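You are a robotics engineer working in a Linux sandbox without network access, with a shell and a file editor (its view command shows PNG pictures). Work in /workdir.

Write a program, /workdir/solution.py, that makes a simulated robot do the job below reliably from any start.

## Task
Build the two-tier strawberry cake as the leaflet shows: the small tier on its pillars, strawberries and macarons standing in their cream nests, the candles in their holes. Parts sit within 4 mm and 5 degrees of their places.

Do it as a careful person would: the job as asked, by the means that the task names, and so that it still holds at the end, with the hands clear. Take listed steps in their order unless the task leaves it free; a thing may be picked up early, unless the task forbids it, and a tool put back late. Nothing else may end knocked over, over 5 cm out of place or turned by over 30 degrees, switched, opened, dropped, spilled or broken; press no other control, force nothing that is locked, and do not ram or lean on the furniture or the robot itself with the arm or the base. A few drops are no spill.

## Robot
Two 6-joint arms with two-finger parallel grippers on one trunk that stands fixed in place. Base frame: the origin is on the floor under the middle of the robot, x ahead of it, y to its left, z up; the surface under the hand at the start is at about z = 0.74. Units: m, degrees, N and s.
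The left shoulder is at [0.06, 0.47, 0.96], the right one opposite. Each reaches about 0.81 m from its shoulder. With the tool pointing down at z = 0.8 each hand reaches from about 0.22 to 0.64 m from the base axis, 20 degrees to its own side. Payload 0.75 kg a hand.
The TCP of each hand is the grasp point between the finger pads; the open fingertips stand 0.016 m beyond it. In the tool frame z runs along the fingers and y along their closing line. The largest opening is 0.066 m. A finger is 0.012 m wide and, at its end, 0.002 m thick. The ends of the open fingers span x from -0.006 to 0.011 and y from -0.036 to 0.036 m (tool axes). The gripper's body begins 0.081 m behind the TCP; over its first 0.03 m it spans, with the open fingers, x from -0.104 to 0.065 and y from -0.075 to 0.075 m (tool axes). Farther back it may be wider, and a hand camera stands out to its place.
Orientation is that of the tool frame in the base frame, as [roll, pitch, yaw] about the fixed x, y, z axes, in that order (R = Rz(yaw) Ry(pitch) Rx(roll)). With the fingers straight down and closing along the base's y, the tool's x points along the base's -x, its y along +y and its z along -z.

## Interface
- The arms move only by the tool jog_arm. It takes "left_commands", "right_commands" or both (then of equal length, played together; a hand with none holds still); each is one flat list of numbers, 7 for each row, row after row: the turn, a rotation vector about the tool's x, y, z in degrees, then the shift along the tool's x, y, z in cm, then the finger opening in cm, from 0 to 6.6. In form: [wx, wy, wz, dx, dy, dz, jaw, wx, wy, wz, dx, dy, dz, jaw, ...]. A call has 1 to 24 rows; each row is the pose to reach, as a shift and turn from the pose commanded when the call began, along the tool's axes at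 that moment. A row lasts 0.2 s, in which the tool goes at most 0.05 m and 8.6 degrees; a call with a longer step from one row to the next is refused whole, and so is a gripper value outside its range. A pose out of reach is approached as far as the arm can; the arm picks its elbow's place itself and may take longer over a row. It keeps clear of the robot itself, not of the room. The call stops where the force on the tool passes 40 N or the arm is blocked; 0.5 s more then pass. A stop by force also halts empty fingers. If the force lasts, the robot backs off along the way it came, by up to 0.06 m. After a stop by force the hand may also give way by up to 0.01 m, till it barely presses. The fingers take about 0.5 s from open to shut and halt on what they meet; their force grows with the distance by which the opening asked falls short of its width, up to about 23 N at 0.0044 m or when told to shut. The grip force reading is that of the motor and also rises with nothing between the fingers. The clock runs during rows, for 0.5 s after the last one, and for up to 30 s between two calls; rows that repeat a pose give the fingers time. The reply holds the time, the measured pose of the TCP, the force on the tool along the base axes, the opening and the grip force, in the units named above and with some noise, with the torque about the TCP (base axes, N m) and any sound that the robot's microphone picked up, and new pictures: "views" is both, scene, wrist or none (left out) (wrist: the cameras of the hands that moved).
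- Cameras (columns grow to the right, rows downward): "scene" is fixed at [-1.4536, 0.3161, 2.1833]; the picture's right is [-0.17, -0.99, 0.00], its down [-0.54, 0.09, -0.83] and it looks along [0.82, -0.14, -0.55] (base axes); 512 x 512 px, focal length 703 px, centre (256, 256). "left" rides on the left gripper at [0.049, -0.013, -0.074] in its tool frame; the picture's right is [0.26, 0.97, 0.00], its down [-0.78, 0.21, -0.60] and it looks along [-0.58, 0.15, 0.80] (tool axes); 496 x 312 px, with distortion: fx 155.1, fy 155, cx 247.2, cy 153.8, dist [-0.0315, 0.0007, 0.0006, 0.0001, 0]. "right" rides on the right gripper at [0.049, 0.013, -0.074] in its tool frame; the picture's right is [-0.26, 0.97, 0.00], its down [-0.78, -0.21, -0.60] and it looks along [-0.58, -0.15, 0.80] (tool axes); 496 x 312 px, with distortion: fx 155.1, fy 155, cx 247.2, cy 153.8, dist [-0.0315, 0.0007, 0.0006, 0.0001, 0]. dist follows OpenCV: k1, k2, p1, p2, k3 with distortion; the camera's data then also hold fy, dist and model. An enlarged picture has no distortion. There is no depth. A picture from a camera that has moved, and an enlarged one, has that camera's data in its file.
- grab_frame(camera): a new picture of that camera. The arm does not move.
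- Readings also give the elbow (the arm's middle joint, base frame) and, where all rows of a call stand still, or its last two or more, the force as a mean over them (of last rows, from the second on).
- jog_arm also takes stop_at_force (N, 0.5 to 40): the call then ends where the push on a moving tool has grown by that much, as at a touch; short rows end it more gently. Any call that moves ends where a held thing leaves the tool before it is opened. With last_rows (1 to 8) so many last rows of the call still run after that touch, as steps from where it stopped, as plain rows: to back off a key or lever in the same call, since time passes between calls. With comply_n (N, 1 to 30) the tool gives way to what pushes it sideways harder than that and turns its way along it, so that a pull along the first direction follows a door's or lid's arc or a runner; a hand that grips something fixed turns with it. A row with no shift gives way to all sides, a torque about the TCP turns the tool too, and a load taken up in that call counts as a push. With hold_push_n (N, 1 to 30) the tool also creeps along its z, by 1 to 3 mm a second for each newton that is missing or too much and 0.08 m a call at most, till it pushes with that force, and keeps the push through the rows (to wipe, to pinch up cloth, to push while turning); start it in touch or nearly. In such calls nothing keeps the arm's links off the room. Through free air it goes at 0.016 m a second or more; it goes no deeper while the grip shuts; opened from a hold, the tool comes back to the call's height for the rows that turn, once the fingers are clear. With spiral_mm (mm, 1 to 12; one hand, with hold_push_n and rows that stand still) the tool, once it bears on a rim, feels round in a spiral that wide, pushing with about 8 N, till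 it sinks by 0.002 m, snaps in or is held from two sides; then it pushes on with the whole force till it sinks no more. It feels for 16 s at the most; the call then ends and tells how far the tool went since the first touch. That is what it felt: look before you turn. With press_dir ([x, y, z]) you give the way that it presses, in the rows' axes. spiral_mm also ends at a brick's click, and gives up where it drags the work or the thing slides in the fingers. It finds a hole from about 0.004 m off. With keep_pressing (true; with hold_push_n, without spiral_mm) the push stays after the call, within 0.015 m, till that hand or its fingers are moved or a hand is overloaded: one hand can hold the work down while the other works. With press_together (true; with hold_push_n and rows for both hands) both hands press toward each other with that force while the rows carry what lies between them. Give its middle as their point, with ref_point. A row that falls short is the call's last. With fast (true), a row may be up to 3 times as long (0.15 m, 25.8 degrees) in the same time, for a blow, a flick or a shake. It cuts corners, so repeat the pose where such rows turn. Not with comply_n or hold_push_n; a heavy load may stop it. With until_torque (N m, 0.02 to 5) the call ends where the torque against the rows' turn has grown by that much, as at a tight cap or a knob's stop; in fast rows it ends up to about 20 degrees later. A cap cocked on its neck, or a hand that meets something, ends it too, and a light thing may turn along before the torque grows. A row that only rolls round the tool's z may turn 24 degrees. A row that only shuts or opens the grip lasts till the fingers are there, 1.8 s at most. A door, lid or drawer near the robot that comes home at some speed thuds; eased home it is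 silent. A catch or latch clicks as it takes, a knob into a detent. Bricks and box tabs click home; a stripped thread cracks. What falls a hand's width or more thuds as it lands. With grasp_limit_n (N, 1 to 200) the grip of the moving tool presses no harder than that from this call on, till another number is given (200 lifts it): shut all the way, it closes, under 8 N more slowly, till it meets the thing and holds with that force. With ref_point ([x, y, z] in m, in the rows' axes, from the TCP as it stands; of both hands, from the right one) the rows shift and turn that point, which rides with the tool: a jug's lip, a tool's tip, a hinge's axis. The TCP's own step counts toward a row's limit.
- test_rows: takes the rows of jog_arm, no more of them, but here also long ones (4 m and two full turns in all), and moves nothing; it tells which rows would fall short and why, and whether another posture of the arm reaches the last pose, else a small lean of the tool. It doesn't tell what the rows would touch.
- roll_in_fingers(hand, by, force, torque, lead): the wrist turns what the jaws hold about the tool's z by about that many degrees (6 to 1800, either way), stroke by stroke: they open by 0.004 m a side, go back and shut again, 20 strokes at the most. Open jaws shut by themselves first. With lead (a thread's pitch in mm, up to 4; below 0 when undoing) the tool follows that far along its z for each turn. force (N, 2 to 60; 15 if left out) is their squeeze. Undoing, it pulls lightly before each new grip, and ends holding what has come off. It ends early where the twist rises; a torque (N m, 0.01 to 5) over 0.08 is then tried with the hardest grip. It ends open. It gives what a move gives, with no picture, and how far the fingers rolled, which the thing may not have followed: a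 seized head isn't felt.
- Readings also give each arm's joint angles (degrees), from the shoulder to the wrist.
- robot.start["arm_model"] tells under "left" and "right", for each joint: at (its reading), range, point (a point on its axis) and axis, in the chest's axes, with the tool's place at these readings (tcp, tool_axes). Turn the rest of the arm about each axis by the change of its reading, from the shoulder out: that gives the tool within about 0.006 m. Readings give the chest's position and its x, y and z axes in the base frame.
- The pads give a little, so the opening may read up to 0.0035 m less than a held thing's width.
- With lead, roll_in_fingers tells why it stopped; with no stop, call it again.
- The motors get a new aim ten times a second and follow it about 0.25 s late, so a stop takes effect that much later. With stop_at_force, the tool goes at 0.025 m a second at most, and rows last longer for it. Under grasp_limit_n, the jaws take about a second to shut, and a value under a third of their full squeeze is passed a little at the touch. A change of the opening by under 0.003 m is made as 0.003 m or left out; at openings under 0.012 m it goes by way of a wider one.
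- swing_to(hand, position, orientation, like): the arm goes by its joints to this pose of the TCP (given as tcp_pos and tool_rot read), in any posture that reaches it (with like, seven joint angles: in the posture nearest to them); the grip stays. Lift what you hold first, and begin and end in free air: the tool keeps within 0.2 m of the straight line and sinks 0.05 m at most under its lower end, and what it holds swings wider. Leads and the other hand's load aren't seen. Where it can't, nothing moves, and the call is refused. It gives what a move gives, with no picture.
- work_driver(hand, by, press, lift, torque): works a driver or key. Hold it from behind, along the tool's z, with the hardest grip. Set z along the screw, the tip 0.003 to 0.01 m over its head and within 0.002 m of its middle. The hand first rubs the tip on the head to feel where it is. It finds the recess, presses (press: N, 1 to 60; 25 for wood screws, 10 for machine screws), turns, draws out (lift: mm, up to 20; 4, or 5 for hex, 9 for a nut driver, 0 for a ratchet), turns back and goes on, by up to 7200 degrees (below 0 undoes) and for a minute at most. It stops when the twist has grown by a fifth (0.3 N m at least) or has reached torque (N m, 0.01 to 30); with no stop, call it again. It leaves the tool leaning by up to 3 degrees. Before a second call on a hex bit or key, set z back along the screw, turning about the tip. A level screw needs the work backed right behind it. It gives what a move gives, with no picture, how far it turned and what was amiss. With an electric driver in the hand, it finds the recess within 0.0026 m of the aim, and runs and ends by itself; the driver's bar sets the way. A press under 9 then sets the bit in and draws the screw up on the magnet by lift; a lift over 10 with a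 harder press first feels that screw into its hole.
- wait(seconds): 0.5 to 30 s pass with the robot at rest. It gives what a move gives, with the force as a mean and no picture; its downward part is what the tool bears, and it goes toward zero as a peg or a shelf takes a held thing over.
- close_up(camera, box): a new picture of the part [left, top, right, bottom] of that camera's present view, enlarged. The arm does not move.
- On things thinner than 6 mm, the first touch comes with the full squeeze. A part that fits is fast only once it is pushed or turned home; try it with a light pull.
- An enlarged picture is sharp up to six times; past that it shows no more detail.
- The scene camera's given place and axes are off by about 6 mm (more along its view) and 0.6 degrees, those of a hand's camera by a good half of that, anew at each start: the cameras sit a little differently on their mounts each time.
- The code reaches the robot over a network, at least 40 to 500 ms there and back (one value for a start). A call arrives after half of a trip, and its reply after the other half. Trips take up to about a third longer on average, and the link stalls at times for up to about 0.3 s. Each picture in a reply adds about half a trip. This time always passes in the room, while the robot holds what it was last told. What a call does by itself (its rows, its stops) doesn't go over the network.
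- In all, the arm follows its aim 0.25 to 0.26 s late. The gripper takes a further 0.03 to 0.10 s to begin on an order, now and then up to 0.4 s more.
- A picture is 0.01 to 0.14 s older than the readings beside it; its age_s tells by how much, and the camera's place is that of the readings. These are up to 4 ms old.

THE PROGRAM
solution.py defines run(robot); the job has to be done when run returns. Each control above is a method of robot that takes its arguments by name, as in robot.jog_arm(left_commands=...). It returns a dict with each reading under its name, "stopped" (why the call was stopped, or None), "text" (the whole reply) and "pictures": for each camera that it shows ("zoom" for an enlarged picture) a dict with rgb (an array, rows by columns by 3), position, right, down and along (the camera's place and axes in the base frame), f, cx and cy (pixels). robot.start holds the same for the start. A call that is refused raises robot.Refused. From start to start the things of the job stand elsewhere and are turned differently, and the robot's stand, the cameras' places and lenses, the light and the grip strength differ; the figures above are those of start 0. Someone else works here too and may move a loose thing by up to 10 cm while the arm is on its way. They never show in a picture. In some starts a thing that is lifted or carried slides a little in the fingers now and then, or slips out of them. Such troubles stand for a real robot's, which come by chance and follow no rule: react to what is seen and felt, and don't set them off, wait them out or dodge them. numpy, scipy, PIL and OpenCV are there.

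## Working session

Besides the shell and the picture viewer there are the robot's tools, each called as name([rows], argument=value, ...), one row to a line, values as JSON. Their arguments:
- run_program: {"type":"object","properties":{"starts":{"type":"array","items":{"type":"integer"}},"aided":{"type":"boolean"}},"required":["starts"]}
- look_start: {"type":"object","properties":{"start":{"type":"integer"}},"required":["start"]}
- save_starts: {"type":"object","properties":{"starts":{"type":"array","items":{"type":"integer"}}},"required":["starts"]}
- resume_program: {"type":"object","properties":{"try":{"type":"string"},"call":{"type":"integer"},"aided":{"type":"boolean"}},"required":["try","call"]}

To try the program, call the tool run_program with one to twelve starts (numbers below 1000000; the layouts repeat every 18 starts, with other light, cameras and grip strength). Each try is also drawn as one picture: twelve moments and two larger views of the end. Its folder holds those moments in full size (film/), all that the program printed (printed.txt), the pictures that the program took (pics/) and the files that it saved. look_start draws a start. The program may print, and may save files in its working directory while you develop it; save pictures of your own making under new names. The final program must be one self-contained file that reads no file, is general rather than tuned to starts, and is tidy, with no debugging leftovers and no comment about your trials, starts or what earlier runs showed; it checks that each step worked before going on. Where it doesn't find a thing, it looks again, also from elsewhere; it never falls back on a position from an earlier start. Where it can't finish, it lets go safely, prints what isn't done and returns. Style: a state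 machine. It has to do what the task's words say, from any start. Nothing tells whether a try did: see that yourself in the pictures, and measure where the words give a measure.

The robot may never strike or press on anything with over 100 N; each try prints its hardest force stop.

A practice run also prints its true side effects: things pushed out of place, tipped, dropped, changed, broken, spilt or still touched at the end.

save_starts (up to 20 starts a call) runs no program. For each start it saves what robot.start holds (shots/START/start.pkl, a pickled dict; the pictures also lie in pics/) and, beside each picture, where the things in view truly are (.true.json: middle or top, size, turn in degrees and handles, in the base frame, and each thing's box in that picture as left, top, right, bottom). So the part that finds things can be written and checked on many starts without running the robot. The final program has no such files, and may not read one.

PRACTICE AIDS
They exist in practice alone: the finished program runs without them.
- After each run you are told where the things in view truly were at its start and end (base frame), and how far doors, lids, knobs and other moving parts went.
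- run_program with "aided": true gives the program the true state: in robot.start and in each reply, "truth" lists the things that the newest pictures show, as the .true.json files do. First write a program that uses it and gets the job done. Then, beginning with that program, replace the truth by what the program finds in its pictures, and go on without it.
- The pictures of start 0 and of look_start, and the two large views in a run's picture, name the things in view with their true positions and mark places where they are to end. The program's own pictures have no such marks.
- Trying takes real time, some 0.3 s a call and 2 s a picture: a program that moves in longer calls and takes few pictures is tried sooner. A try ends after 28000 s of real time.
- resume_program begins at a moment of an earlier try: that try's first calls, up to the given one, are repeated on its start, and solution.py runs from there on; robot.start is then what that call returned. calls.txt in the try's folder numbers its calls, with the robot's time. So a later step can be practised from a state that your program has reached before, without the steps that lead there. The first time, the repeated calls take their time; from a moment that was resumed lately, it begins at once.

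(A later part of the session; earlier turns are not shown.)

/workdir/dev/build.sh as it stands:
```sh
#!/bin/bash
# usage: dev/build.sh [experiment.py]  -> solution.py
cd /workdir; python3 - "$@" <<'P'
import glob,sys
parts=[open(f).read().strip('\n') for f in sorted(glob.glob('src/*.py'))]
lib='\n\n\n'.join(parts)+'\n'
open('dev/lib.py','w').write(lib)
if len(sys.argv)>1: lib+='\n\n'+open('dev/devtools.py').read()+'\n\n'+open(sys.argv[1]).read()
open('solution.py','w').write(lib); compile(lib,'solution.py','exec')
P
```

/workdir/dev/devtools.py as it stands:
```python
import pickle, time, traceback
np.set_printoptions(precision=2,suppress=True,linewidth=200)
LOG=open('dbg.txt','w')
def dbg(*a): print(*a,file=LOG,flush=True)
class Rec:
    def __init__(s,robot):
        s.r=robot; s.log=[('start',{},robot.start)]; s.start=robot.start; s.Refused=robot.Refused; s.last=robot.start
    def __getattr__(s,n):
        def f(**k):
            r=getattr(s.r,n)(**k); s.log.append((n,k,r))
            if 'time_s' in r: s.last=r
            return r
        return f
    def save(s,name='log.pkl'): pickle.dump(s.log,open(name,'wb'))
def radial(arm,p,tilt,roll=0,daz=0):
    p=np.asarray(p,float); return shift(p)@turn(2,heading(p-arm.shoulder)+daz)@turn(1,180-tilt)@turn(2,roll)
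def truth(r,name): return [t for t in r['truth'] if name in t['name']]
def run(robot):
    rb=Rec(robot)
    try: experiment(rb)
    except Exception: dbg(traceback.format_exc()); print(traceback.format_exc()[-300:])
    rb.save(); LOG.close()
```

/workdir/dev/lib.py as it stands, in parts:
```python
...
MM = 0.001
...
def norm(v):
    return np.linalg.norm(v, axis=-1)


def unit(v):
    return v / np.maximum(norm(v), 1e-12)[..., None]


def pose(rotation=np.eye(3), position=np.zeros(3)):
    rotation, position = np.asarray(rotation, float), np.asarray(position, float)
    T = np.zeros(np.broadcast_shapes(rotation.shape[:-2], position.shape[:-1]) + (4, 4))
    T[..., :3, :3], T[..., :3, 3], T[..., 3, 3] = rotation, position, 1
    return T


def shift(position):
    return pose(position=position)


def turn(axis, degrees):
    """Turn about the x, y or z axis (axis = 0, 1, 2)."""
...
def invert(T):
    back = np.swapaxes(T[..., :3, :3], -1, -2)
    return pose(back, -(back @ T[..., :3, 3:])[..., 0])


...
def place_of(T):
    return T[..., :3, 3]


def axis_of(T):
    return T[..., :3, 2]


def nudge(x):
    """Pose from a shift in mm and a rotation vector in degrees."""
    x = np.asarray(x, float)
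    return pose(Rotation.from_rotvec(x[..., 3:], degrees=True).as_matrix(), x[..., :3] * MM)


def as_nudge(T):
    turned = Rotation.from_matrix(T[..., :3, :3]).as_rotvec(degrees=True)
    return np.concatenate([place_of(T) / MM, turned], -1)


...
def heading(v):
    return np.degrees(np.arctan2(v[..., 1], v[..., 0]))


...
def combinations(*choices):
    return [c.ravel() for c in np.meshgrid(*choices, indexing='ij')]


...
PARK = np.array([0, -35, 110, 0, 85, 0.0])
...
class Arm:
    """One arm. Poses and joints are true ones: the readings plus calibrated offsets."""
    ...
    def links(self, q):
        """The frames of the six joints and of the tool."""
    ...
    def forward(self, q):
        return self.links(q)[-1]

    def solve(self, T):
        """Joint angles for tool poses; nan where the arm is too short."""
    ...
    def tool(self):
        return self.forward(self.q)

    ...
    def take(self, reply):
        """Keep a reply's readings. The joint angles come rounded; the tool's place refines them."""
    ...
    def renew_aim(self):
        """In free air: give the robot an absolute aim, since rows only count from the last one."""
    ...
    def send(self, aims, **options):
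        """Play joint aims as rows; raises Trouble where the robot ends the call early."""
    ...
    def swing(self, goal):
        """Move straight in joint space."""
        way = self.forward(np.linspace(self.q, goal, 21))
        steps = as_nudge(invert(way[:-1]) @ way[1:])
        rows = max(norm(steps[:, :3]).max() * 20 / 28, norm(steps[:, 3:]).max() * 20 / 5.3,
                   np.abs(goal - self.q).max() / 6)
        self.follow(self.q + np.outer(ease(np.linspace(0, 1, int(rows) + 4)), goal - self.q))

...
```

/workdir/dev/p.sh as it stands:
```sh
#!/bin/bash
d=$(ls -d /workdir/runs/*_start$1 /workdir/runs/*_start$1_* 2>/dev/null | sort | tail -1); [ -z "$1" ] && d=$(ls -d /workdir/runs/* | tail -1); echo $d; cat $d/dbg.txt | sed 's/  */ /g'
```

```bash
cd /workdir; dev/p.sh | head -24
```

```text
/workdir/runs/014_start2
0 [ 3 4 4 6 5 5 6 7 24 26 26 42] others [0.39 0.06 0.16 0.69 0.07 0.5 ] 0.9749999999999996
 back [ 43 44 43 44 42 41 37 31 24 -9 -14 -14 -15 -39 -45 -66 -68 -86 -90 -97] others [1.41 0.06 0.09 0.8 0.51 0.8 ]
1 [39 39 40 42 43 40 43 53 74 78 79 82] others [0.01 0.42 0.13 0. 0.57 0. ] 0.9749999999999996
 back [83 86 87 83 84 84 85 84 83 85 84 82 81 78 77 74 68 54 52 46] others [0.03 0.42 0.07 0. 0.48 0.01]
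2 [ 8 7 36 34 34 36 39 40 70 74 75 97] others [0.02 0.22 0.91 0.06 0.61 0.03] 0.9666666666666673
 back [ 97 99 89 80 73 66 65 56 29 16 11 -9 -22 -27 -28 -47 -74 -74 -74 -81] others [0.04 0.16 1.8 0.07 0.9 0.04]
3 [ 19 19 19 59 65 65 65 65 65 65 64 106] others [0.02 0.14 0.17 0.87 0.45 0.04] 0.9749999999999991
 back [ 106 65 59 59 7 7 7 7 7 7 7 -22 -22 -13 -13 -113 -114 -119 -119 -119] others [0.04 0.08 0.13 2.26 0.49 0.32]
4 [ 8 8 7 -1 -1 -1 47 47 47 47 48 48] others [0.03 0.07 0.14 0.51 0.49 0.63] 0.9583333333333334
 back [ 48 48 58 43 43 44 47 40 -4 -4 -10 -10 -13 -72 -73 -72 -53 -57 -56 -123] others [0.02 0.04 0.11 0.62 1.8 0.45]
5 [-1 -1 0 0 -1 -1 33 33 33 39 39 39] others [0.01 0.03 0.04 0.03 0.01 0.4 ] 0.9666666666666662
 back [ 39 39 39 38 38 38 -2 -1 -1 -1 -41 -41 -41 -41 -77 -90 -90 -90 -90 -120] others [0.03 0.04 0.07 0.41 0.05 1.59]
time_s: 217.5
left_tcp_pos: [0.4879, 0.0448, 0.9542]
left_tool_rot: [-177.9, 37.7, 137.7]
left_ft_force: [-2.1, 1.0, -0.5]
left_torque: [-0.08, -0.03, 0.07]
left_gripper_width: 0.066
left_grip_force: 0.1
left_joint angles: [44.6, 28.0, 0.0, 78.5, 1.3, 35.8, 0.7]
left_elbow: [0.198, 0.3339, 1.197]
right_tcp_pos: [0.2956, -0.4694, 1.1319]
right_tool_rot: [180.0, 20.1, 179.9]
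```

```bash
cd /workdir; cat > dev/id2.py <<'E'
import pickle,numpy as np,sys
sys.path.insert(0,'dev'); from lib import *
np.set_printoptions(precision=2,suppress=True,linewidth=200,formatter={'float':lambda x:'%7.2f'%x})
log=pickle.load(open('runs/014_start2/log.pkl','rb'))
class RB: start=log[0][2]
A=Arm(RB,'left'); S=[(a,r) for n,a,r in log if n=='swing_to'][2:]
for a,r in S[34*4+13:34*4+33]+S[34*5:34*6]:
    A.take(r); print(np.array(a['position'])*1000,np.array(a['orientation']),'|',place_of(A.tool)*1000,Rotation.from_matrix(A.tool[:3,:3]).as_euler('xyz',degrees=True),A.read_q-np.delete(a['like'],2))
E
python3 dev/id2.py | sed 's/  */ /g'
```

```text
[ 486.79 45.68 966.37] [-178.61 37.95 136.50] | [ 484.61 47.39 950.10] [-178.51 36.16 136.52] [ -0.01 1.12 0.61 0.21 0.05 -0.14]
[ 486.99 45.49 966.58] [-178.61 38.05 136.50] | [ 484.61 47.39 950.10] [-178.51 36.16 136.52] [ -0.01 1.12 0.61 0.21 0.15 -0.14]
[ 487.19 45.30 966.80] [-178.61 38.15 136.51] | [ 484.40 47.50 950.00] [-178.52 36.07 136.47] [ -0.01 1.12 0.60 0.24 0.35 -0.20]
[ 487.39 45.11 967.01] [-178.61 38.25 136.51] | [ 484.60 47.20 950.41] [-178.51 36.22 136.47] [ -0.01 1.10 0.61 0.24 0.31 -0.20]
[ 487.59 44.92 967.23] [-178.60 38.35 136.51] | [ 484.60 47.20 950.41] [-178.51 36.22 136.47] [ -0.01 1.10 0.61 0.24 0.41 -0.20]
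[ 487.78 44.73 967.45] [-178.60 38.45 136.52] | [ 484.60 47.20 950.51] [-178.51 36.23 136.47] [ -0.01 1.10 0.61 0.24 0.51 -0.20]
[ 487.98 44.55 967.66] [-178.60 38.55 136.52] | [ 484.71 47.10 950.61] [-178.51 36.23 136.47] [ -0.01 1.12 0.56 0.24 0.64 -0.20]
[ 488.18 44.36 967.88] [-178.60 38.65 136.52] | [ 484.80 46.90 950.80] [-178.46 36.30 136.50] [ -0.01 1.11 0.55 0.30 0.68 -0.23]
[ 488.38 44.17 968.10] [-178.60 38.75 136.53] | [ 486.30 46.50 951.71] [-178.88 36.76 136.17] [ -0.01 1.13 0.53 -0.07 0.33 -0.20]
[ 488.58 43.99 968.32] [-178.60 38.85 136.53] | [ 486.30 46.50 951.71] [-178.88 36.76 136.17] [ -0.01 1.13 0.53 -0.07 0.43 -0.20]
[ 488.77 43.80 968.54] [-178.59 38.95 136.53] | [ 486.30 46.50 951.70] [-178.88 36.79 136.17] [ -0.01 1.12 0.56 -0.07 0.48 -0.20]
[ 488.97 43.61 968.76] [-178.59 39.05 136.53] | [ 486.40 46.50 951.80] [-178.89 36.81 136.17] [ -0.01 1.12 0.55 -0.08 0.58 -0.20]
[ 489.17 43.43 968.98] [-178.59 39.15 136.54] | [ 486.41 46.40 951.91] [-178.88 36.84 136.17] [ -0.01 1.11 0.55 -0.07 0.65 -0.20]
[ 489.36 43.24 969.20] [-178.59 39.25 136.54] | [ 486.90 44.49 953.41] [-178.33 37.46 136.58] [ -0.01 1.10 0.54 0.44 0.15 -0.31]
[ 489.56 43.06 969.42] [-178.59 39.35 136.54] | [ 487.40 44.90 953.41] [-178.70 37.47 136.27] [ -0.01 1.11 0.53 0.13 0.25 -0.30]
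[ 489.76 42.87 969.64] [-178.58 39.45 136.55] | [ 487.40 45.00 953.41] [-178.71 37.46 136.27] [ -0.01 1.10 0.54 0.13 0.35 -0.31]
[ 489.95 42.69 969.86] [-178.58 39.55 136.55] | [ 487.29 45.41 953.10] [-178.82 37.30 136.18] [ -0.02 1.11 0.50 0.04 0.64 -0.31]
[ 490.15 42.50 970.08] [-178.58 39.65 136.55] | [ 487.40 45.40 953.21] [-178.83 37.33 136.18] [ -0.02 1.11 0.50 0.04 0.71 -0.31]
[ 490.34 42.32 970.31] [-178.58 39.75 136.56] | [ 487.40 45.40 953.31] [-178.83 37.34 136.18] [ -0.02 1.10 0.50 0.04 0.81 -0.31]
[ 490.54 42.13 970.53] [-178.58 39.85 136.56] | [ 487.90 43.40 954.60] [-178.42 37.98 136.36] [ -0.02 1.10 0.52 0.55 0.25 -0.59]
[ 489.95 42.69 969.86] [-176.85 39.46 139.27] | [ 488.70 44.90 954.31] [-177.52 37.75 138.67] [ 0.00 1.09 0.51 -0.36 0.13 -0.11]
[ 489.95 42.69 969.86] [-176.81 39.46 139.33] | [ 488.00 44.30 954.40] [-176.92 37.71 139.18] [ -0.01 1.08 0.51 0.14 0.17 -0.16]
[ 489.95 42.69 969.86] [-176.77 39.46 139.40] | [ 488.00 44.30 954.30] [-176.92 37.70 139.18] [ -0.01 1.09 0.51 0.14 0.16 -0.21]
[ 489.95 42.69 969.86] [-176.73 39.46 139.46] | [ 487.90 44.30 954.30] [-176.92 37.69 139.18] [ -0.00 1.08 0.53 0.14 0.17 -0.26]
[ 489.95 42.69 969.86] [-176.69 39.45 139.53] | [ 487.90 44.30 954.30] [-176.92 37.69 139.18] [ -0.00 1.08 0.53 0.14 0.17 -0.31]
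[ 489.95 42.69 969.86] [-176.65 39.45 139.59] | [ 487.91 44.39 954.30] [-176.92 37.68 139.18] [ -0.01 1.07 0.54 0.14 0.17 -0.36]
[ 489.95 42.69 969.86] [-176.61 39.45 139.66] | [ 487.91 44.39 954.30] [-176.92 37.68 139.18] [ -0.01 1.07 0.54 0.14 0.17 -0.41]
[ 489.95 42.69 969.86] [-176.56 39.44 139.72] | [ 487.91 44.39 954.30] [-176.63 37.67 139.63] [ -0.01 1.07 0.54 0.16 0.16 -0.13]
[ 489.95 42.69 969.86] [-176.52 39.44 139.79] | [ 487.91 44.39 954.30] [-176.63 37.67 139.63] [ -0.01 1.07 0.54 0.16 0.16 -0.18]
[ 489.95 42.69 969.86] [-176.48 39.44 139.85] | [ 487.91 44.39 954.30] [-176.63 37.67 139.63] [ -0.01 1.07 0.54 0.16 0.16 -0.23]
[ 489.95 42.69 969.86] [-176.44 39.43 139.92] | [ 487.91 44.49 954.30] [-176.62 37.66 139.68] [ -0.01 1.06 0.56 0.13 0.17 -0.21]
[ 489.95 42.69 969.86] [-176.40 39.43 139.98] | [ 487.91 44.49 954.30] [-176.62 37.66 139.68] [ -0.01 1.06 0.56 0.13 0.17 -0.26]
[ 489.95 42.69 969.86] [-176.36 39.43 140.05] | [ 487.91 44.49 954.30] [-176.62 37.66 139.68] [ -0.01 1.06 0.56 0.13 0.17 -0.31]
[ 489.95 42.69 969.86] [-176.44 39.43 139.92] | [ 487.91 44.49 954.30] [-176.62 37.66 139.68] [ -0.01 1.06 0.56 0.13 0.17 -0.21]
[ 489.95 42.69 969.86] [-176.52 39.44 139.79] | [ 487.91 44.49 954.30] [-176.62 37.66 139.68] [ -0.01 1.06 0.56 0.13 0.17 -0.11]
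[ 489.95 42.69 969.86] [-176.61 39.45 139.66] | [ 488.79 45.30 954.20] [-177.12 37.70 139.29] [ -0.05 1.07 0.57 -0.28 0.13 -0.02]
[ 489.95 42.69 969.86] [-176.69 39.45 139.53] | [ 488.29 44.80 954.20] [-176.75 37.69 139.60] [ -0.04 1.07 0.57 0.03 0.13 0.07]
[ 489.95 42.69 969.86] [-176.77 39.46 139.40] | [ 488.29 44.80 954.20] [-176.75 37.69 139.60] [ -0.04 1.07 0.57 0.03 0.13 0.17]
[ 489.95 42.69 969.86] [-176.85 39.46 139.27] | [ 488.29 44.80 954.20] [-176.75 37.69 139.60] [ -0.04 1.07 0.57 0.03 0.13 0.27]
[ 489.95 42.69 969.86] [-176.93 39.47 139.14] | [ 488.29 44.80 954.20] [-177.05 37.70 139.10] [ -0.04 1.07 0.57 0.04 0.14 -0.02]
[ 489.95 42.69 969.86] [-177.02 39.47 139.01] | [ 488.00 44.70 954.10] [-177.04 37.68 139.08] [ -0.01 1.06 0.59 0.04 0.14 0.08]
[ 489.95 42.69 969.86] [-177.10 39.48 138.88] | [ 488.00 44.79 954.10] [-177.05 37.67 139.09] [ -0.02 1.05 0.61 0.04 0.15 0.18]
[ 489.95 42.69 969.86] [-177.18 39.48 138.75] | [ 488.00 44.79 954.10] [-177.05 37.67 139.09] [ -0.02 1.05 0.61 0.04 0.15 0.28]
[ 489.95 42.69 969.86] [-177.26 39.49 138.62] | [ 488.00 44.80 954.10] [-177.35 37.69 138.59] [ -0.02 1.05 0.60 0.04 0.15 -0.02]
[ 489.95 42.69 969.86] [-177.35 39.49 138.49] | [ 488.00 44.80 954.10] [-177.35 37.69 138.59] [ -0.02 1.05 0.60 0.04 0.15 0.08]
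[ 489.95 42.69 969.86] [-177.43 39.50 138.36] | [ 488.00 44.80 954.10] [-177.35 37.69 138.59] [ -0.02 1.05 0.60 0.04 0.15 0.18]
[ 489.95 42.69 969.86] [-177.51 39.50 138.23] | [ 488.00 44.80 954.10] [-177.35 37.69 138.59] [ -0.02 1.05 0.60 0.04 0.15 0.28]
[ 489.95 42.69 969.86] [-177.59 39.51 138.11] | [ 487.91 44.80 954.10] [-177.62 37.69 138.14] [ -0.02 1.04 0.61 0.05 0.16 0.02]
[ 489.95 42.69 969.86] [-177.67 39.51 137.98] | [ 487.90 44.79 954.10] [-177.62 37.69 138.07] [ -0.03 1.04 0.61 0.13 0.16 -0.01]
[ 489.95 42.69 969.86] [-177.76 39.52 137.85] | [ 487.90 44.79 954.10] [-177.62 37.69 138.07] [ -0.03 1.04 0.61 0.13 0.16 0.09]
[ 489.95 42.69 969.86] [-177.84 39.52 137.72] | [ 487.91 44.89 954.10] [-177.62 37.68 138.08] [ -0.04 1.03 0.62 0.13 0.17 0.19]
[ 489.95 42.69 969.86] [-177.92 39.52 137.59] | [ 487.91 44.89 954.10] [-177.62 37.68 138.08] [ -0.04 1.03 0.62 0.13 0.17 0.29]
[ 489.95 42.69 969.86] [-178.00 39.53 137.46] | [ 487.91 44.89 954.10] [-177.88 37.69 137.67] [ -0.04 1.03 0.62 0.11 0.17 0.09]
[ 489.95 42.69 969.86] [-177.76 39.52 137.85] | [ 487.90 44.80 954.20] [-177.87 37.71 137.67] [ -0.03 1.03 0.61 0.12 0.17 -0.20]
```

```bash
cd /workdir; cat > dev/id2.py <<'E'
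import pickle,numpy as np,sys
sys.path.insert(0,'dev'); from lib import *
np.set_printoptions(precision=3,suppress=True,linewidth=200)
log=pickle.load(open('runs/014_start2/log.pkl','rb'))
class RB: start=log[0][2]
A=Arm(RB,'left'); S=[(a,r) for n,a,r in log if n=='swing_to'][2:]
Q=[]; 
for a,r in S: A.take(r); Q.append(A.read_q)
Q=np.array(Q); aims=np.array([np.delete(a['like'],2) for a,r in S]); T=A.forward(aims); R=Rotation.from_matrix(T[:,:3,:3]); p=place_of(T)
def score(Rq,pq):
    U=A.solve(pose(Rq,pq)); best=np.full(6,9.); bF=np.zeros(6)
    for F in np.arange(0,.9,.05):
        q=U[0].copy(); o=[]
        for u in U: q=np.clip(q,u-F,u+F); q=q+(u-q)*.03; o.append(q)
        e=(Q-np.array(o))[5:].std(0); bF[e<best]=F; best=np.minimum(best,e)
    return best,bF
rd=lambda x,s:np.round(x/s)*s
print('none',*score(R.as_matrix(),p))
res=[]
for s in (.002,.0025,.003,.004,.005,.006,1/128,.008,np.radians(.5),np.radians(.4),np.radians(.25),.01,1/64,.02):
    M=rd(R.as_matrix(),s); u,_,v=np.linalg.svd(M)
    for n,Rq in dict(rotvec=Rotation.from_rotvec(rd(R.as_rotvec(),s)).as_matrix(),rpy=Rotation.from_euler('xyz',rd(R.as_euler('xyz'),s)).as_matrix(),quat=Rotation.from_quat(rd(R.as_quat(),s)).as_matrix(),mat=u@v).items():
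        b,F=score(Rq,p); res.append((b.sum(),n,s,b,F))
for r in sorted(res,key=lambda r:r[0])[:5]: print(r)
E
python3 dev/id2.py | sed 's/  */ /g'
```

```text
none [0.03 0.092 0.075 0.205 0.17 0.201] [0.35 0.8 0.25 0. 0.25 0.2 ]
(np.float64(0.7645055903981572), 'mat', 0.0025, array([0.031, 0.093, 0.074, 0.2 , 0.17 , 0.197]), array([0.35, 0.8 , 0.25, 0.1 , 0.25, 0.2 ]))
(np.float64(0.7756050875033487), 'mat', 0.002, array([0.031, 0.091, 0.076, 0.208, 0.17 , 0.199]), array([0.35, 0.8 , 0.25, 0.1 , 0.25, 0.2 ]))
(np.float64(0.7834405004467229), 'rotvec', 0.002, array([0.032, 0.094, 0.073, 0.207, 0.172, 0.206]), array([0.35, 0.8 , 0.25, 0.05, 0.25, 0.2 ]))
(np.float64(0.7838098146515196), 'rotvec', 0.0025, array([0.03 , 0.096, 0.074, 0.203, 0.177, 0.203]), array([0.35, 0.8 , 0.25, 0.1 , 0.3 , 0.2 ]))
(np.float64(0.7881110392430496), 'mat', 0.003, array([0.03 , 0.095, 0.076, 0.209, 0.177, 0.201]), array([0.35, 0.8 , 0.2 , 0.05, 0.25, 0.15]))
```

```bash
cd /workdir; cat > dev/id2.py <<'E'
import pickle,numpy as np,sys
sys.path.insert(0,'dev'); from lib import *
np.set_printoptions(precision=2,suppress=True,linewidth=200,formatter={'float':lambda x:'%5.2f'%x})
log=pickle.load(open('runs/014_start2/log.pkl','rb'))
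class RB: start=log[0][2]
A=Arm(RB,'left'); S=[(a,r) for n,a,r in log if n=='swing_to'][2:]
O=[]
for a,r in S:
    A.take(r); fr=A.links(A.read_q); p=place_of(fr[-1]); tau=[]
    for j in range(6):
        ax=fr[j][:3,1] if j in(1,2,4) else -axis_of(fr[j]); tau.append(ax@(np.cross(p-place_of(fr[j]),r['left_ft_force'])+r['left_torque']))
    O.append(np.r_[A.read_q-np.delete(a['like'],2),tau])
O=np.array(O)
for o in list(O[:14])+list(O[34*4+19:34*4+33])+list(O[34*5+6:34*5+20]): print(o[:6],o[6:])
for j in range(6):
    c=np.polyfit(O[:,j],O[:,6+j],1); print(j,c,np.corrcoef(O[:,j],O[:,6+j])[0,1],np.std(O[:,6+j]))
E
python3 dev/id2.py 
```

```text
[-0.08  1.13  0.41 -0.18  0.05 -0.01] [-0.54 -0.85 -1.91 -0.13 -0.99 -0.03]
[-0.10  1.13  0.43 -0.24  0.05 -0.01] [-0.10 -0.95 -1.82 -0.09 -0.92 -0.07]
[-0.15  1.13  0.42 -0.36  0.09  0.18] [-0.15  0.03 -0.56 -0.12 -0.35 -0.08]
[-0.19  1.12  0.44 -0.45  0.09  0.31] [-0.70 -0.56 -2.10 -0.19 -1.17 -0.07]
[-0.22  1.12  0.47 -0.44  0.06  0.40] [ 0.09 -0.66 -1.00  0.02 -0.47  0.01]
[-0.28  1.13  0.50  0.21  0.04 -0.04] [-0.21 -0.25 -0.64 -0.01 -0.35  0.05]
[-0.33  1.12  0.51  0.24  0.04 -0.10] [-0.21 -0.34 -1.72  0.02 -0.98  0.05]
[-0.37  1.12  0.52  0.15  0.04 -0.09] [-0.84 -0.27 -0.77 -0.12 -0.41  0.01]
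[-0.42  1.12  0.54  0.15  0.05 -0.09] [-0.55 -0.25 -0.65 -0.08 -0.31  0.03]
[-0.29  1.09  0.54 -0.03  0.06  0.02] [-0.43 -0.17 -0.75 -0.11 -0.40 -0.04]
[-0.32  1.09  0.54 -0.06  0.06  0.09] [-0.10  0.03 -0.60 -0.07 -0.37 -0.08]
[-0.37  1.07  0.58 -0.06  0.03  0.09] [-0.78 -0.16 -0.78 -0.18 -0.41 -0.04]
[-0.26  1.07  0.59 -0.23  0.03  0.32] [-0.20 -0.61 -1.20 -0.08 -0.60 -0.03]
[-0.15  1.07  0.60 -0.19  0.03  0.36] [-0.07 -0.29 -0.95 -0.04 -0.50 -0.02]
[-0.01  1.12  0.56  0.24  0.64 -0.20] [ 0.53  1.04  1.99  0.07  1.01 -0.01]
[-0.01  1.11  0.55  0.30  0.68 -0.23] [ 0.19  0.90  1.76  0.01  1.02  0.00]
[-0.01  1.13  0.53 -0.07  0.33 -0.20] [-0.25 -0.02 -0.40 -0.04 -0.19 -0.01]
[-0.01  1.13  0.53 -0.07  0.43 -0.20] [ 0.14 -0.43 -0.74  0.01 -0.31 -0.02]
[-0.01  1.12  0.56 -0.07  0.48 -0.20] [-0.22 -0.22 -0.56 -0.04 -0.26 -0.01]
[-0.01  1.12  0.55 -0.08  0.58 -0.20] [-0.11  0.48  0.71 -0.00  0.37  0.02]
[-0.01  1.11  0.55 -0.07  0.65 -0.20] [-0.27  0.60  1.15 -0.09  0.63 -0.04]
[-0.01  1.10  0.54  0.44  0.15 -0.31] [ 0.75 -0.29 -1.28  0.15 -0.71  0.01]
[-0.01  1.11  0.53  0.13  0.25 -0.30] [ 0.41 -0.12 -0.42  0.08 -0.27 -0.01]
[-0.01  1.10  0.54  0.13  0.35 -0.31] [-0.18 -0.09 -0.34  0.01 -0.21  0.03]
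[-0.02  1.11  0.50  0.04  0.64 -0.31] [-0.05  1.26  1.97 -0.04  0.93 -0.03]
[-0.02  1.11  0.50  0.04  0.71 -0.31] [ 0.09  0.33  1.08  0.01  0.60 -0.01]
[-0.02  1.10  0.50  0.04  0.81 -0.31] [ 0.00  1.05  1.51 -0.03  0.70 -0.02]
[-0.02  1.10  0.52  0.55  0.25 -0.59] [ 0.10  0.21 -0.30  0.08 -0.22  0.05]
[-0.01  1.07  0.54  0.14  0.17 -0.41] [ 0.30 -0.43 -0.46  0.07 -0.20  0.02]
[-0.01  1.07  0.54  0.16  0.16 -0.13] [-0.07 -0.71 -0.75 -0.05 -0.34 -0.06]
[-0.01  1.07  0.54  0.16  0.16 -0.18] [-0.06 -0.28 -0.41 -0.04 -0.22 -0.03]
[-0.01  1.07  0.54  0.16  0.16 -0.23] [ 0.25  0.19 -0.30 -0.05 -0.23 -0.10]
[-0.01  1.06  0.56  0.13  0.17 -0.21] [-0.12 -0.11 -0.52 -0.08 -0.34 -0.06]
[-0.01  1.06  0.56  0.13  0.17 -0.26] [-0.29  0.16 -0.20 -0.08 -0.18 -0.04]
[-0.01  1.06  0.56  0.13  0.17 -0.31] [-0.62  0.14 -0.09 -0.17 -0.11 -0.06]
[-0.01  1.06  0.56  0.13  0.17 -0.21] [-0.13 -0.09 -0.17 -0.07 -0.11 -0.05]
[-0.01  1.06  0.56  0.13  0.17 -0.11] [-0.28 -0.06 -0.24 -0.12 -0.14 -0.07]
[-0.05  1.07  0.57 -0.28  0.13 -0.02] [-0.20 -0.25 -0.61 -0.05 -0.34 -0.03]
[-0.04  1.07  0.57  0.03  0.13  0.07] [-0.48 -0.24 -0.35 -0.12 -0.17 -0.01]
[-0.04  1.07  0.57  0.03  0.13  0.17] [-0.33 -0.55 -0.76 -0.09 -0.36 -0.01]
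[-0.04  1.07  0.57  0.03  0.13  0.27] [-0.38 -0.03 -0.24 -0.08 -0.17  0.01]
[-0.04  1.07  0.57  0.04  0.14 -0.02] [ 0.11 -0.13 -0.41  0.03 -0.24  0.02]
0 [ 1.00  0.07] 0.33292009836130937 0.3638474363105356
1 [ 1.55 -1.60] 0.6706405854434283 0.7117343668602841
2 [ 4.18 -2.56] 0.4551095961242247 1.06101629328683
3 [ 0.13  0.01] 0.33625261912354454 0.08079200285619005
4 [ 2.04 -0.57] 0.6727268316683893 0.5938902723630077
5 [-0.04 -0.00] -0.20856634582532405 0.039602732324717324
```

```bash
cd /workdir; cat > dev/id2.py <<'E'
import pickle,numpy as np,sys
sys.path.insert(0,'dev'); from lib import *
np.set_printoptions(precision=2,suppress=True,linewidth=200,formatter={'float':lambda x:'%5.2f'%x})
log=pickle.load(open('runs/014_start2/log.pkl','rb'))
class RB: start=log[0][2]
A=Arm(RB,'left'); S=[(a,r) for n,a,r in log if n=='swing_to'][2:]
prev=None
for k,(a,r) in enumerate(S):
    A.take(r); aim=np.delete(a['like'],2); q=A.read_q.copy(); q[:3]=aim[:3]; q[4]-=.35
    T=A.forward(q); C=A.forward(aim)
    if prev is not None and k>=34*3 and k%34 not in(0,33):
        d=as_nudge(invert(prev)@T)[3:]
        if norm(d)>.1: print(k//34,k%34,'tool',d,'base',T[:3,:3]@d,'%.2f'%norm(d),'drv',100*(Rotation.from_matrix(T[:3,:3]).as_rotvec()-Rotation.from_matrix(prev[:3,:3]).as_rotvec()),'err before',as_nudge(invert(prev)@C)[3:],'after',as_nudge(invert(T)@C)[3:])
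    prev=T
E
python3 dev/id2.py 
```

```text
3 1 tool [ 0.11  0.54 -0.15] base [ 0.25  0.52  0.03] 0.58 drv [ 0.16  1.01  0.02] err before [ 0.28  0.49 -0.21] after [ 0.17 -0.05 -0.06]
3 4 tool [ 0.23 -0.27 -0.32] base [-0.46  0.07  0.11] 0.48 drv [-0.61 -0.13 -0.89] err before [ 0.26 -0.09 -0.18] after [ 0.03  0.18  0.14]
3 5 tool [ 0.04 -0.13 -0.06] base [-0.14 -0.05  0.03] 0.15 drv [-0.18 -0.15 -0.21] err before [ 0.06  0.18  0.10] after [ 0.02  0.31  0.16]
3 12 tool [ 0.23  0.42 -0.34] base [ 0.01  0.59  0.09] 0.59 drv [-0.18  0.99 -0.47] err before [ 0.22  0.30 -0.18] after [-0.01 -0.13  0.17]
3 14 tool [-0.23 -0.39  0.34] base [ 0.02 -0.56 -0.09] 0.57 drv [ 0.20 -0.93  0.49] err before [-0.13 -0.19  0.38] after [ 0.11  0.20  0.04]
3 15 tool [-0.04 -0.10  0.07] base [-0.02 -0.12 -0.02] 0.12 drv [ 0.03 -0.22  0.06] err before [ 0.05  0.20  0.12] after [ 0.09  0.30  0.05]
3 17 tool [-0.29  0.21  0.32] base [ 0.45 -0.15 -0.06] 0.48 drv [ 0.51  0.03  0.98] err before [-0.03  0.29  0.22] after [ 0.27  0.08 -0.10]
3 24 tool [-0.17 -0.07  0.42] base [ 0.23 -0.33 -0.21] 0.46 drv [ 0.63 -0.51  0.61] err before [-0.13 -0.08  0.48] after [ 0.03 -0.01  0.06]
3 28 tool [-0.57 -0.02  0.53] base [ 0.54 -0.56 -0.03] 0.78 drv [ 0.53 -0.55  1.56] err before [-0.24 -0.02  0.47] after [ 0.33  0.01 -0.07]
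4 1 tool [ 0.19  0.08 -0.29] base [-0.18  0.29  0.11] 0.36 drv [-0.37  0.41 -0.56] err before [ 0.40  0.32 -0.06] after [ 0.21  0.25  0.23]
4 7 tool [ 0.27  0.48  0.24] base [ 0.28  0.38 -0.36] 0.60 drv [ 1.01  0.54 -0.06] err before [ 0.18  0.63  0.25] after [-0.09  0.15  0.01]
4 15 tool [ 0.02  0.10  0.04] base [ 0.08  0.06 -0.04] 0.11 drv [ 0.15  0.12  0.06] err before [-0.13  0.10  0.03] after [-0.14 -0.00 -0.01]
4 16 tool [-0.00 -0.14 -0.00] base [-0.10 -0.10  0.00] 0.14 drv [-0.10 -0.22 -0.10] err before [-0.14 -0.10 -0.01] after [-0.14  0.04 -0.01]
4 21 tool [-0.23 -0.44  0.28] base [-0.06 -0.56 -0.07] 0.57 drv [ 0.06 -0.98  0.36] err before [-0.18 -0.43  0.01] after [ 0.04  0.01 -0.26]
4 26 tool [ 0.30 -0.60 -0.31] base [-0.72 -0.12  0.06] 0.74 drv [-0.75 -0.63 -1.26] err before [ 0.04 -0.40 -0.26] after [-0.26  0.20  0.05]
4 27 tool [-0.18 -0.00  0.25] base [ 0.21 -0.21 -0.07] 0.30 drv [ 0.32 -0.24  0.55] err before [-0.26  0.10  0.05] after [-0.08  0.10 -0.20]
4 29 tool [-0.05  0.19  0.08] base [ 0.20  0.07 -0.03] 0.21 drv [ 0.23  0.23  0.30] err before [-0.08 -0.10 -0.20] after [-0.02 -0.29 -0.28]
4 32 tool [ 0.29 -0.67 -0.13] base [-0.69 -0.26 -0.07] 0.74 drv [-0.45 -0.92 -1.15] err before [-0.02 -0.56 -0.28] after [-0.32  0.10 -0.15]
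5 1 tool [ 0.29  0.04 -0.40] base [-0.32  0.36  0.12] 0.49 drv [-0.52  0.44 -0.86] err before [ 0.20  0.22 -0.45] after [-0.09  0.18 -0.05]
5 7 tool [ 0.01 -0.01 -0.36] base [-0.17  0.17  0.26] 0.36 drv [-0.69  0.32 -0.30] err before [-0.09  0.17 -0.35] after [-0.10  0.18  0.01]
5 15 tool [-0.24 -0.04  0.34] base [ 0.26 -0.31 -0.11] 0.42 drv [ 0.44 -0.38  0.71] err before [-0.08  0.18  0.09] after [ 0.15  0.22 -0.24]
5 16 tool [ 0.18  0.00 -0.25] base [-0.22  0.20  0.08] 0.31 drv [-0.34  0.23 -0.56] err before [ 0.15  0.22 -0.14] after [-0.03  0.22  0.10]
5 19 tool [ 0.00  0.01  0.40] base [ 0.18 -0.18 -0.31] 0.40 drv [ 0.79 -0.35  0.29] err before [-0.03  0.22  0.40] after [-0.03  0.21  0.01]
5 23 tool [ 0.00  0.01  0.40] base [ 0.18 -0.18 -0.31] 0.40 drv [ 0.79 -0.36  0.29] err before [-0.03  0.20  0.42] after [-0.03  0.20  0.02]
5 27 tool [ 0.01  0.01  0.35] base [ 0.16 -0.15 -0.27] 0.35 drv [ 0.70 -0.31  0.26] err before [-0.03  0.20  0.42] after [-0.04  0.19  0.07]
5 32 tool [-0.01  0.00  0.31] base [ 0.15 -0.15 -0.23] 0.31 drv [ 0.61 -0.29  0.26] err before [-0.08  0.18  0.50] after [-0.07  0.18  0.19]
```

```bash
cd /workdir; cat > dev/id2.py <<'E'
import pickle,numpy as np,sys
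sys.path.insert(0,'dev'); from lib import *
np.set_printoptions(precision=3,suppress=True,linewidth=200)
log=pickle.load(open('runs/014_start2/log.pkl','rb'))
class RB: start=log[0][2]
A=Arm(RB,'left'); S=[(a,r) for n,a,r in log if n=='swing_to'][2:]
Q=[]; 
for a,r in S: A.take(r); Q.append(A.read_q)
Q=np.array(Q); aims=np.array([np.delete(a['like'],2) for a,r in S]); T=A.forward(aims); R=Rotation.from_matrix(T[:,:3,:3]); p=place_of(T)
RV=R.as_rotvec(); print(RV[0],RV[-1])
Fs=np.arange(0,.5,.05)[:,None,None]
def score(RVq):
    n=len(RVq); U=A.solve(pose(Rotation.from_rotvec(RVq.reshape(-1,3)).as_matrix().reshape(n,-1,3,3),p[None])); q=U[:,0]+0*Fs; o=[]
    for k in range(U.shape[1]): u=U[:,k]; q=np.clip(q,u-Fs,u+Fs); o.append(q)
    e=(Q[:,None,None]-np.array(o))[5:].std(0); return e.min(0),Fs.ravel()[e.argmin(0)]
res=[]
ph=np.stack(combinations(*[np.arange(0,1,.125)]*3),1)
for s in (.008,.009,.01,.011,.012,.0123,.013,.015):
    RVq=(np.round((RV[None]-RV[0])/s+ph[:,None])-ph[:,None])*s+RV[0]; e,F=score(RVq); k=np.argmin(e[:,3:].sum(1)); print(s,ph[k],e[k],F[k])
E
python3 dev/id2.py | sed 's/  */ /g'
```

```text
[ 0.944 2.242 -0.37 ] [ 0.911 2.314 -0.367]
0.008 [0. 0.875 0.75 ] [0.036 0.199 0.077 0.21 0.182 0.192] [0.3 0.45 0.3 0.3 0.4 0.4 ]
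0.009 [0.375 0.875 0.875] [0.043 0.198 0.099 0.222 0.165 0.235] [0.3 0.45 0.3 0.3 0.4 0.45]
0.01 [0. 0.625 0.125] [0.032 0.219 0.08 0.216 0.184 0.226] [0.35 0.45 0.35 0.4 0.45 0.45]
0.011 [0. 0.125 0.625] [0.049 0.2 0.091 0.245 0.202 0.225] [0.25 0.45 0.4 0.45 0.45 0.45]
0.012 [0.375 0.75 0. ] [0.036 0.207 0.083 0.249 0.213 0.25 ] [0.35 0.45 0.45 0.45 0.45 0.45]
0.0123 [0. 0.625 0.625] [0.04 0.203 0.1 0.251 0.201 0.284] [0.25 0.45 0.45 0.45 0.45 0.4 ]
0.013 [0.125 0.5 0. ] [0.048 0.21 0.131 0.249 0.221 0.274] [0.3 0.45 0.4 0.45 0.45 0.4 ]
0.015 [0.75 0.25 0.875] [0.054 0.199 0.14 0.263 0.266 0.277] [0.35 0.45 0.4 0.45 0.45 0.45]
```

```bash
cd /workdir; python3 - <<'P'
s=open('dev/id2.py').read()
s=s.replace("RV=R.as_rotvec(); print(RV[0],RV[-1])","RV=(R*R[100].inv()).as_rotvec(); R0=R[100].as_matrix()")
s=s.replace(".reshape(n,-1,3,3),p[None])",".reshape(n,-1,3,3)@R0,p[None])")
s=s.replace("(.008,.009,.01,.011,.012,.0123,.013,.015)","(.008,.00873,.0095,.01,.0105,.011,.012)").replace("np.arange(0,.5,.05)","np.arange(0,.9,.05)")
open('dev/id2.py','w').write(s)
P
python3 dev/id2.py | sed 's/  */ /g'
```

```text
0.008 [0.125 0.25 0.5 ] [0.043 0.189 0.116 0.198 0.205 0.186] [0.3 0.55 0.25 0.45 0.4 0.5 ]
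0.00873 [0.25 0.875 0.75 ] [0.039 0.192 0.073 0.193 0.184 0.204] [0.3 0.55 0.3 0.4 0.35 0.4 ]
0.0095 [0.75 0.5 0. ] [0.042 0.192 0.101 0.245 0.208 0.213] [0.25 0.5 0.3 0.65 0.5 0.65]
0.01 [0.75 0.625 0.125] [0.043 0.193 0.127 0.185 0.271 0.199] [0.3 0.55 0.4 0.5 0.55 0.55]
0.0105 [0.875 0.875 0.25 ] [0.043 0.206 0.124 0.207 0.232 0.212] [0.3 0.5 0.4 0.5 0.65 0.65]
0.011 [0.375 0.875 0. ] [0.039 0.198 0.086 0.277 0.188 0.216] [0.3 0.5 0.3 0.35 0.45 0.55]
0.012 [0.5 0. 0.625] [0.048 0.199 0.108 0.258 0.181 0.259] [0.2 0.5 0.3 0.8 0.45 0.8 ]
```

```bash
cd /workdir; cat > dev/e2.py <<'E'
def experiment(rb):
    L=Arm(rb,'left'); R=Arm(rb,'right'); rng=np.random.default_rng(0)
    for A in (L,R): A.renew_aim(); A.swing(PARK)
    A=L
    T=radial(A,[.5,A.side*.05,1.0],40,0,0); qB=A.solve(T); A.swing(qB); qA=qB+3
    for name,D in [('rep',np.zeros(6))]+[(str(i),np.eye(6)[i]*(.25 if i<3 else .1)) for i in (0,2,3,4,5)]:
        dbg(name); q0=None
        for k in range(14):
            d=nudge(D*k); G=pose(d[:3,:3]@T[:3,:3],place_of(T)+place_of(d)); q=A.solve(G)
            A.send([qA]*3+list(qA+np.outer([.3,.6,.85,1,1],q-qA)))
            dbg('  ',A.read_q-q)
E
dev/build.sh dev/e2.py
```

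```text
(no output)
```

run_program(starts=[2], aided=true)

```text
start 2: the program ran to its end; ended at 237 s after 90 calls; force stops 0; side effects: none; picture: runs/015_start2/film.png
truly, at the start (base frame, m): large cake tier middle [0.551, 0.06, 0.781], turned -89.0 degrees; small cake tier middle [0.417, -0.315, 0.774], turned 168.0 degrees; cake pillar middle [0.634, -0.161, 0.798], turned -94.0 degrees; cake pillar middle [0.63, -0.212, 0.798], turned -94.0 degrees; cake pillar middle [0.626, -0.264, 0.798], turned -94.0 degrees; cake pillar middle [0.622, -0.316, 0.798], turned -94.0 degrees; birthday candle middle [0.583, -0.143, 0.788], turned -94.0 degrees; birthday candle middle [0.58, -0.188, 0.788], turned -94.0 degrees; birthday candle middle [0.576, -0.234, 0.788], turned -94.0 degrees; birthday candle middle [0.572, -0.28, 0.788], turned -94.0 degrees; birthday candle middle [0.569, -0.326, 0.788], turned -94.0 degrees; hulled strawberry middle [0.658, 0.256, 0.759], turned 38.0 degrees; hulled strawberry middle [0.343, 0.127, 0.759], turned 118.0 degrees; hulled strawberry middle [0.354, -0.05, 0.759], turned 96.0 degrees; hulled strawberry middle [0.556, 0.498, 0.759], turned -2.0 degrees; hulled strawberry middle [0.436, 0.298, 0.767], turned 118.0 degrees
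truly, at the end (base frame, m): large cake tier middle [0.551, 0.06, 0.781], turned -89.0 degrees; small cake tier middle [0.417, -0.315, 0.774], turned 168.0 degrees; cake pillar middle [0.634, -0.161, 0.798], turned -94.0 degrees; cake pillar middle [0.63, -0.212, 0.798], turned -94.0 degrees; cake pillar middle [0.626, -0.264, 0.798], turned -94.0 degrees; cake pillar middle [0.622, -0.316, 0.798], turned -94.0 degrees; birthday candle middle [0.583, -0.143, 0.788], turned -94.0 degrees; birthday candle middle [0.58, -0.188, 0.788], turned -94.0 degrees; birthday candle middle [0.576, -0.234, 0.788], turned -94.0 degrees; birthday candle middle [0.572, -0.28, 0.788], turned -94.0 degrees; birthday candle middle [0.569, -0.326, 0.788], turned -94.0 degrees; hulled strawberry middle [0.658, 0.256, 0.759], turned 38.0 degrees; hulled strawberry middle [0.343, 0.127, 0.759], turned 118.0 degrees; hulled strawberry middle [0.354, -0.05, 0.759], turned 96.0 degrees; hulled strawberry middle [0.556, 0.498, 0.759], turned -2.0 degrees; hulled strawberry middle [0.436, 0.298, 0.767], turned 118.0 degrees
```

```bash
cd /workdir; dev/p.sh | tr -d '[]' | paste - - 
```

```text
/workdir/runs/015_start2	rep
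  0.22 1.51 1.61 0.23 0.18 -0.28	  0.18 1.96 1.36 0.21 -0.17 0.02
  0.36 1.82 1.11 -0. 0.38 0.32	  0.22 2.1 1.02 -0.19 0.19 0.03
 0.25 2.06 0.82 0.11 0.52 0.14	 0.42 2.23 0.79 0.19 0.49 0.09
 0.28 2.12 0.73 0.01 0.6 0.24	  0.49 2.37 0.15 -0.27 0.81 0.62
  0.11 2.13 0.99 -0.07 0.23 -0.07	 0.32 2.21 0.69 0.02 0.45 0.3 
 0.18 2.24 0.39 0.23 0.78 0.05	  0.35 2.2 0.74 -0.18 0.29 0.4 
 0.47 1.67 1.41 0.02 0.11 0.23	 0.26 2.4 0.14 0.21 0.99 0.23
0	 0.27 2.5 0.46 0.11 0.25 0.1 
  0.48 1.88 1.28 -0.18 0.16 0.37	  0.47 1.84 1.05 -0.04 0.43 0.5 
 0.38 2.14 0.29 0.06 1.01 0.43	 0.25 1.89 1.23 0.23 0.29 0.05
  0.23 1.68 1.41 0.1 0.16 -0.02	  0.35 1.9 0.95 0.11 0.55 -0. 
  0.38 1.98 1.16 -0.03 0.06 0.44	 0.27 2.1 0.84 0.06 0.52 0.36
  0.09 1.79 1.5 0.51 0.08 -0.3 	  0.46 2.1 0.94 -0.22 0.33 0.51
  0.54 1.81 1.43 -0.43 0.12 0.55	 0.25 2.01 1. 0.15 0.28 0.28
 0.38 1.85 1.52 0.17 0.1 0.34	2
 0.26 2.01 1.19 0.32 0.28 0.01	 0.32 1.91 1.22 0.19 0.31 0.09
 0.28 2.21 0.36 0.08 0.51 0.21	  0.46 2.39 0.59 -0.38 0.44 0.3 
  0.37 1.93 1.51 -0.09 -0.14 0.32	  0.22 2.24 0.89 0.3 0.28 -0.09
 0.25 1.73 0.97 0.1 0.05 0.01	 0.32 2.16 0.96 0.02 0.29 0.25
 0.28 1.94 1.07 0.23 0.22 0.23	 0.21 1.78 0.86 0.13 0.71 0.11
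  0.35 2.07 0.92 -0.16 0.38 0.34	  0.11 2.24 0.65 0.23 0.45 -0.25
 0.35 2.21 1.01 0.03 0.23 0.35	  0.3 2.52 -0. -0.08 0.83 0.24
3	  0.15 1.66 1.3 -0.11 0.31 0.1 
  0.29 1.94 1.01 -0.06 0.19 0.14	 0.29 2.04 0.7 0.03 0.65 0.29
  0.13 2.16 0.74 0.5 0.5 -0.25	  0.27 2.33 0.44 0.27 0.7 -0. 
 0.32 1.88 1.31 0.16 0.15 0.07	  0.45 1.63 1.14 -0.24 0.28 0.39
 0.35 2.03 0.79 0.02 0.64 0.24	  0.31 1.61 1.33 -0.14 0.35 0.38
 0.26 2.12 0.49 0.08 0.74 0.13	  0.24 1.96 0.98 -0. 0.3 0.08
  0.38 1.95 1.73 -0.14 -0.32 0.25	 0.38 1.95 1.11 0.16 0.34 0.35
  0.25 2.14 0.61 -0.12 0.91 0.09	4
  0.2 1.93 0.91 0.39 0.49 -0.18	 0.31 2.14 0.35 0.09 1.02 0.22
 0.24 2.08 0.8 0.2 0.37 0.14	  0.37 2.28 0.36 -0.37 0.58 0.2 
 0.41 2.17 0.76 0.11 0.59 0.15	  0.52 2.25 0.34 -0.38 0.87 0.36
  0.56 2.05 0.85 -0.31 0.46 0.62	  0.47 1.72 1.45 -0.33 0.23 0.54
  0.44 1.91 1.03 -0.12 0.56 0.08	  0.37 2.35 0.1 -0.1 0.88 0.39
 0.31 1.84 0.94 0.02 0.34 0.22	  0.36 2.07 1.07 -0.17 0.13 0.27
 0.4 2.22 0.62 0. 0.67 0.18	  0.31 1.94 0.97 -0.19 0.36 0.25
5	  0.48 2.44 0.01 -0.21 0.97 0.42
  0.18 1.98 0.69 -0.06 0.4 -0.17	 0.35 1.86 1.11 0.05 0.38 0.22
 0.19 2.26 0.62 0.08 0.48 0.01	 0.34 2.23 0.38 0.1 0.73 0.02
  0.37 2.2 0.14 -0.28 0.99 0.55	  0.38 2.29 0.25 -0.45 0.65 0.46
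 0.26 1.5 1.65 0.07 0.09 0.15	  0.24 2.03 1.03 -0.19 -0.03 0.17
  0.12 1.87 0.91 0.18 0.86 -0.21	  0.21 2.05 0.54 -0.22 0.07 0.09
 0.21 2.16 0.82 0.09 0.4 0. 	  0.29 1.99 0.65 -0.38 0.34 0.11
 0.28 1.84 0.88 0.04 0.66 0.02	
```

```bash
cd /workdir; cat > dev/id2.py <<'E'
import pickle,numpy as np,sys
sys.path.insert(0,'dev'); from lib import *
np.set_printoptions(precision=2,suppress=True,linewidth=200,formatter={'float':lambda x:'%5.2f'%x})
log=pickle.load(open('runs/015_start2/log.pkl','rb'))
class RB: start=log[0][2]
A=Arm(RB,'left'); p=np.array([.5,.05,1.0]); T=shift(p)@turn(2,heading(p-A.shoulder))@turn(1,140)
S=[r for n,a,r in log if n=='jog_arm'][-84:]; E=[]
for i,r in enumerate(S):
    g=i//14; D=np.zeros(6) if g==0 else np.eye(6)[(0,2,3,4,5)[g-1]]*(.25 if g<3 else .1); d=nudge(D*(i%14)); G=pose(d[:3,:3]@T[:3,:3],place_of(T)+place_of(d))
    A.take(r); E.append(np.r_[(place_of(A.tool)-place_of(G))*1000,Rotation.from_matrix(A.tool[:3,:3]@G[:3,:3].T).as_rotvec(degrees=True)])
E=np.array(E); print(E.mean(0),E.std(0)); E-=E.mean(0); print(np.corrcoef(E.T)); print(E[:14]); print(np.sort(E[:,3:],0)[[0,4,20,42,63,79,83]])
E
python3 dev/id2.py
```

```text
[-4.81  0.03 -28.80  2.22  2.48 -0.16] [ 1.05  0.94  1.31  0.13  0.18  0.09]
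[[ 1.00 -0.17  0.26 -0.03 -0.38  0.10]
 [-0.17  1.00 -0.07  0.01 -0.02 -0.09]
 [ 0.26 -0.07  1.00 -0.21 -0.44  0.04]
 [-0.03  0.01 -0.21  1.00  0.02 -0.36]
 [-0.38 -0.02 -0.44  0.02  1.00  0.25]
 [ 0.10 -0.09  0.04 -0.36  0.25  1.00]]
[[-1.39  1.97  0.70  0.03 -0.06 -0.23]
 [ 0.40  0.87 -1.50 -0.20 -0.05  0.04]
 [-0.99  0.28  0.61 -0.07  0.05  0.06]
 [ 1.01  0.97 -1.30  0.19 -0.20 -0.07]
 [ 0.22  0.37 -0.10 -0.01  0.10  0.04]
 [-0.99 -1.24 -1.60  0.03  0.22 -0.15]
 [ 0.23  0.15 -0.30  0.06  0.12  0.07]
 [ 0.42 -2.15  0.80  0.00  0.01  0.12]
 [ 1.60  1.57 -1.49  0.18 -0.13 -0.02]
 [ 0.40 -0.53 -0.59 -0.05  0.08  0.08]
 [ 1.22 -0.03  0.50 -0.04  0.17  0.07]
 [ 0.62 -0.64 -0.59 -0.03 -0.10  0.09]
 [-2.18 -0.33  0.60 -0.13 -0.07 -0.13]
 [ 1.02 -0.83  0.21 -0.02  0.31  0.13]]
[[-0.39 -0.68 -0.24]
 [-0.20 -0.36 -0.15]
 [-0.07 -0.09 -0.06]
 [-0.00  0.01  0.00]
 [ 0.06  0.12  0.07]
 [ 0.25  0.23  0.13]
 [ 0.38  0.31  0.19]]
```

```bash
cd /workdir; cat > dev/e2.py <<'E'
def experiment(rb):
    L=Arm(rb,'left'); R=Arm(rb,'right'); rng=np.random.default_rng(0)
    for A in (L,R): A.renew_aim(); A.swing(PARK)
    A=L
    T=radial(A,[.5,A.side*.05,1.0],40,0,0); qB=A.solve(T); A.swing(qB); r=unit((place_of(T)-A.shoulder)*[1,1,0]); B=np.array([r,np.cross(Z,r),Z])
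    def mv(ds): C=A.forward(A.aim); A.send([A.solve(shift(d*MM)@C) for d in ds])
    for d in (-Z,r,np.cross(Z,r)):
        mv([d*k*2 for k in range(1,11)]+[d*20]); p0=place_of(A.tool); out=[]; qq=[]
        for k in range(30): mv([d*.25]); out.append(B@(place_of(A.tool)-p0)*1e4); qq.append(A.read_q-A.aim)
        for o in np.round(out).astype(int).T: dbg(o)
        for o in np.round(np.array(qq)*100).astype(int).T: dbg('   ',o)
    for d in (-Z,Z,-Z):
        mv([d*k*2 for k in range(1,11)]+[d*20]); p0=place_of(A.tool); out=[]
        for k in range(12): mv([d*1,d*2,d*3,d*3]); out.append(B@(place_of(A.tool)-p0-d*3e-3*(k+1))*1e4)
        for o in np.round(out).astype(int).T: dbg(o)
E
dev/build.sh dev/e2.py
```

```text
(no output)
```

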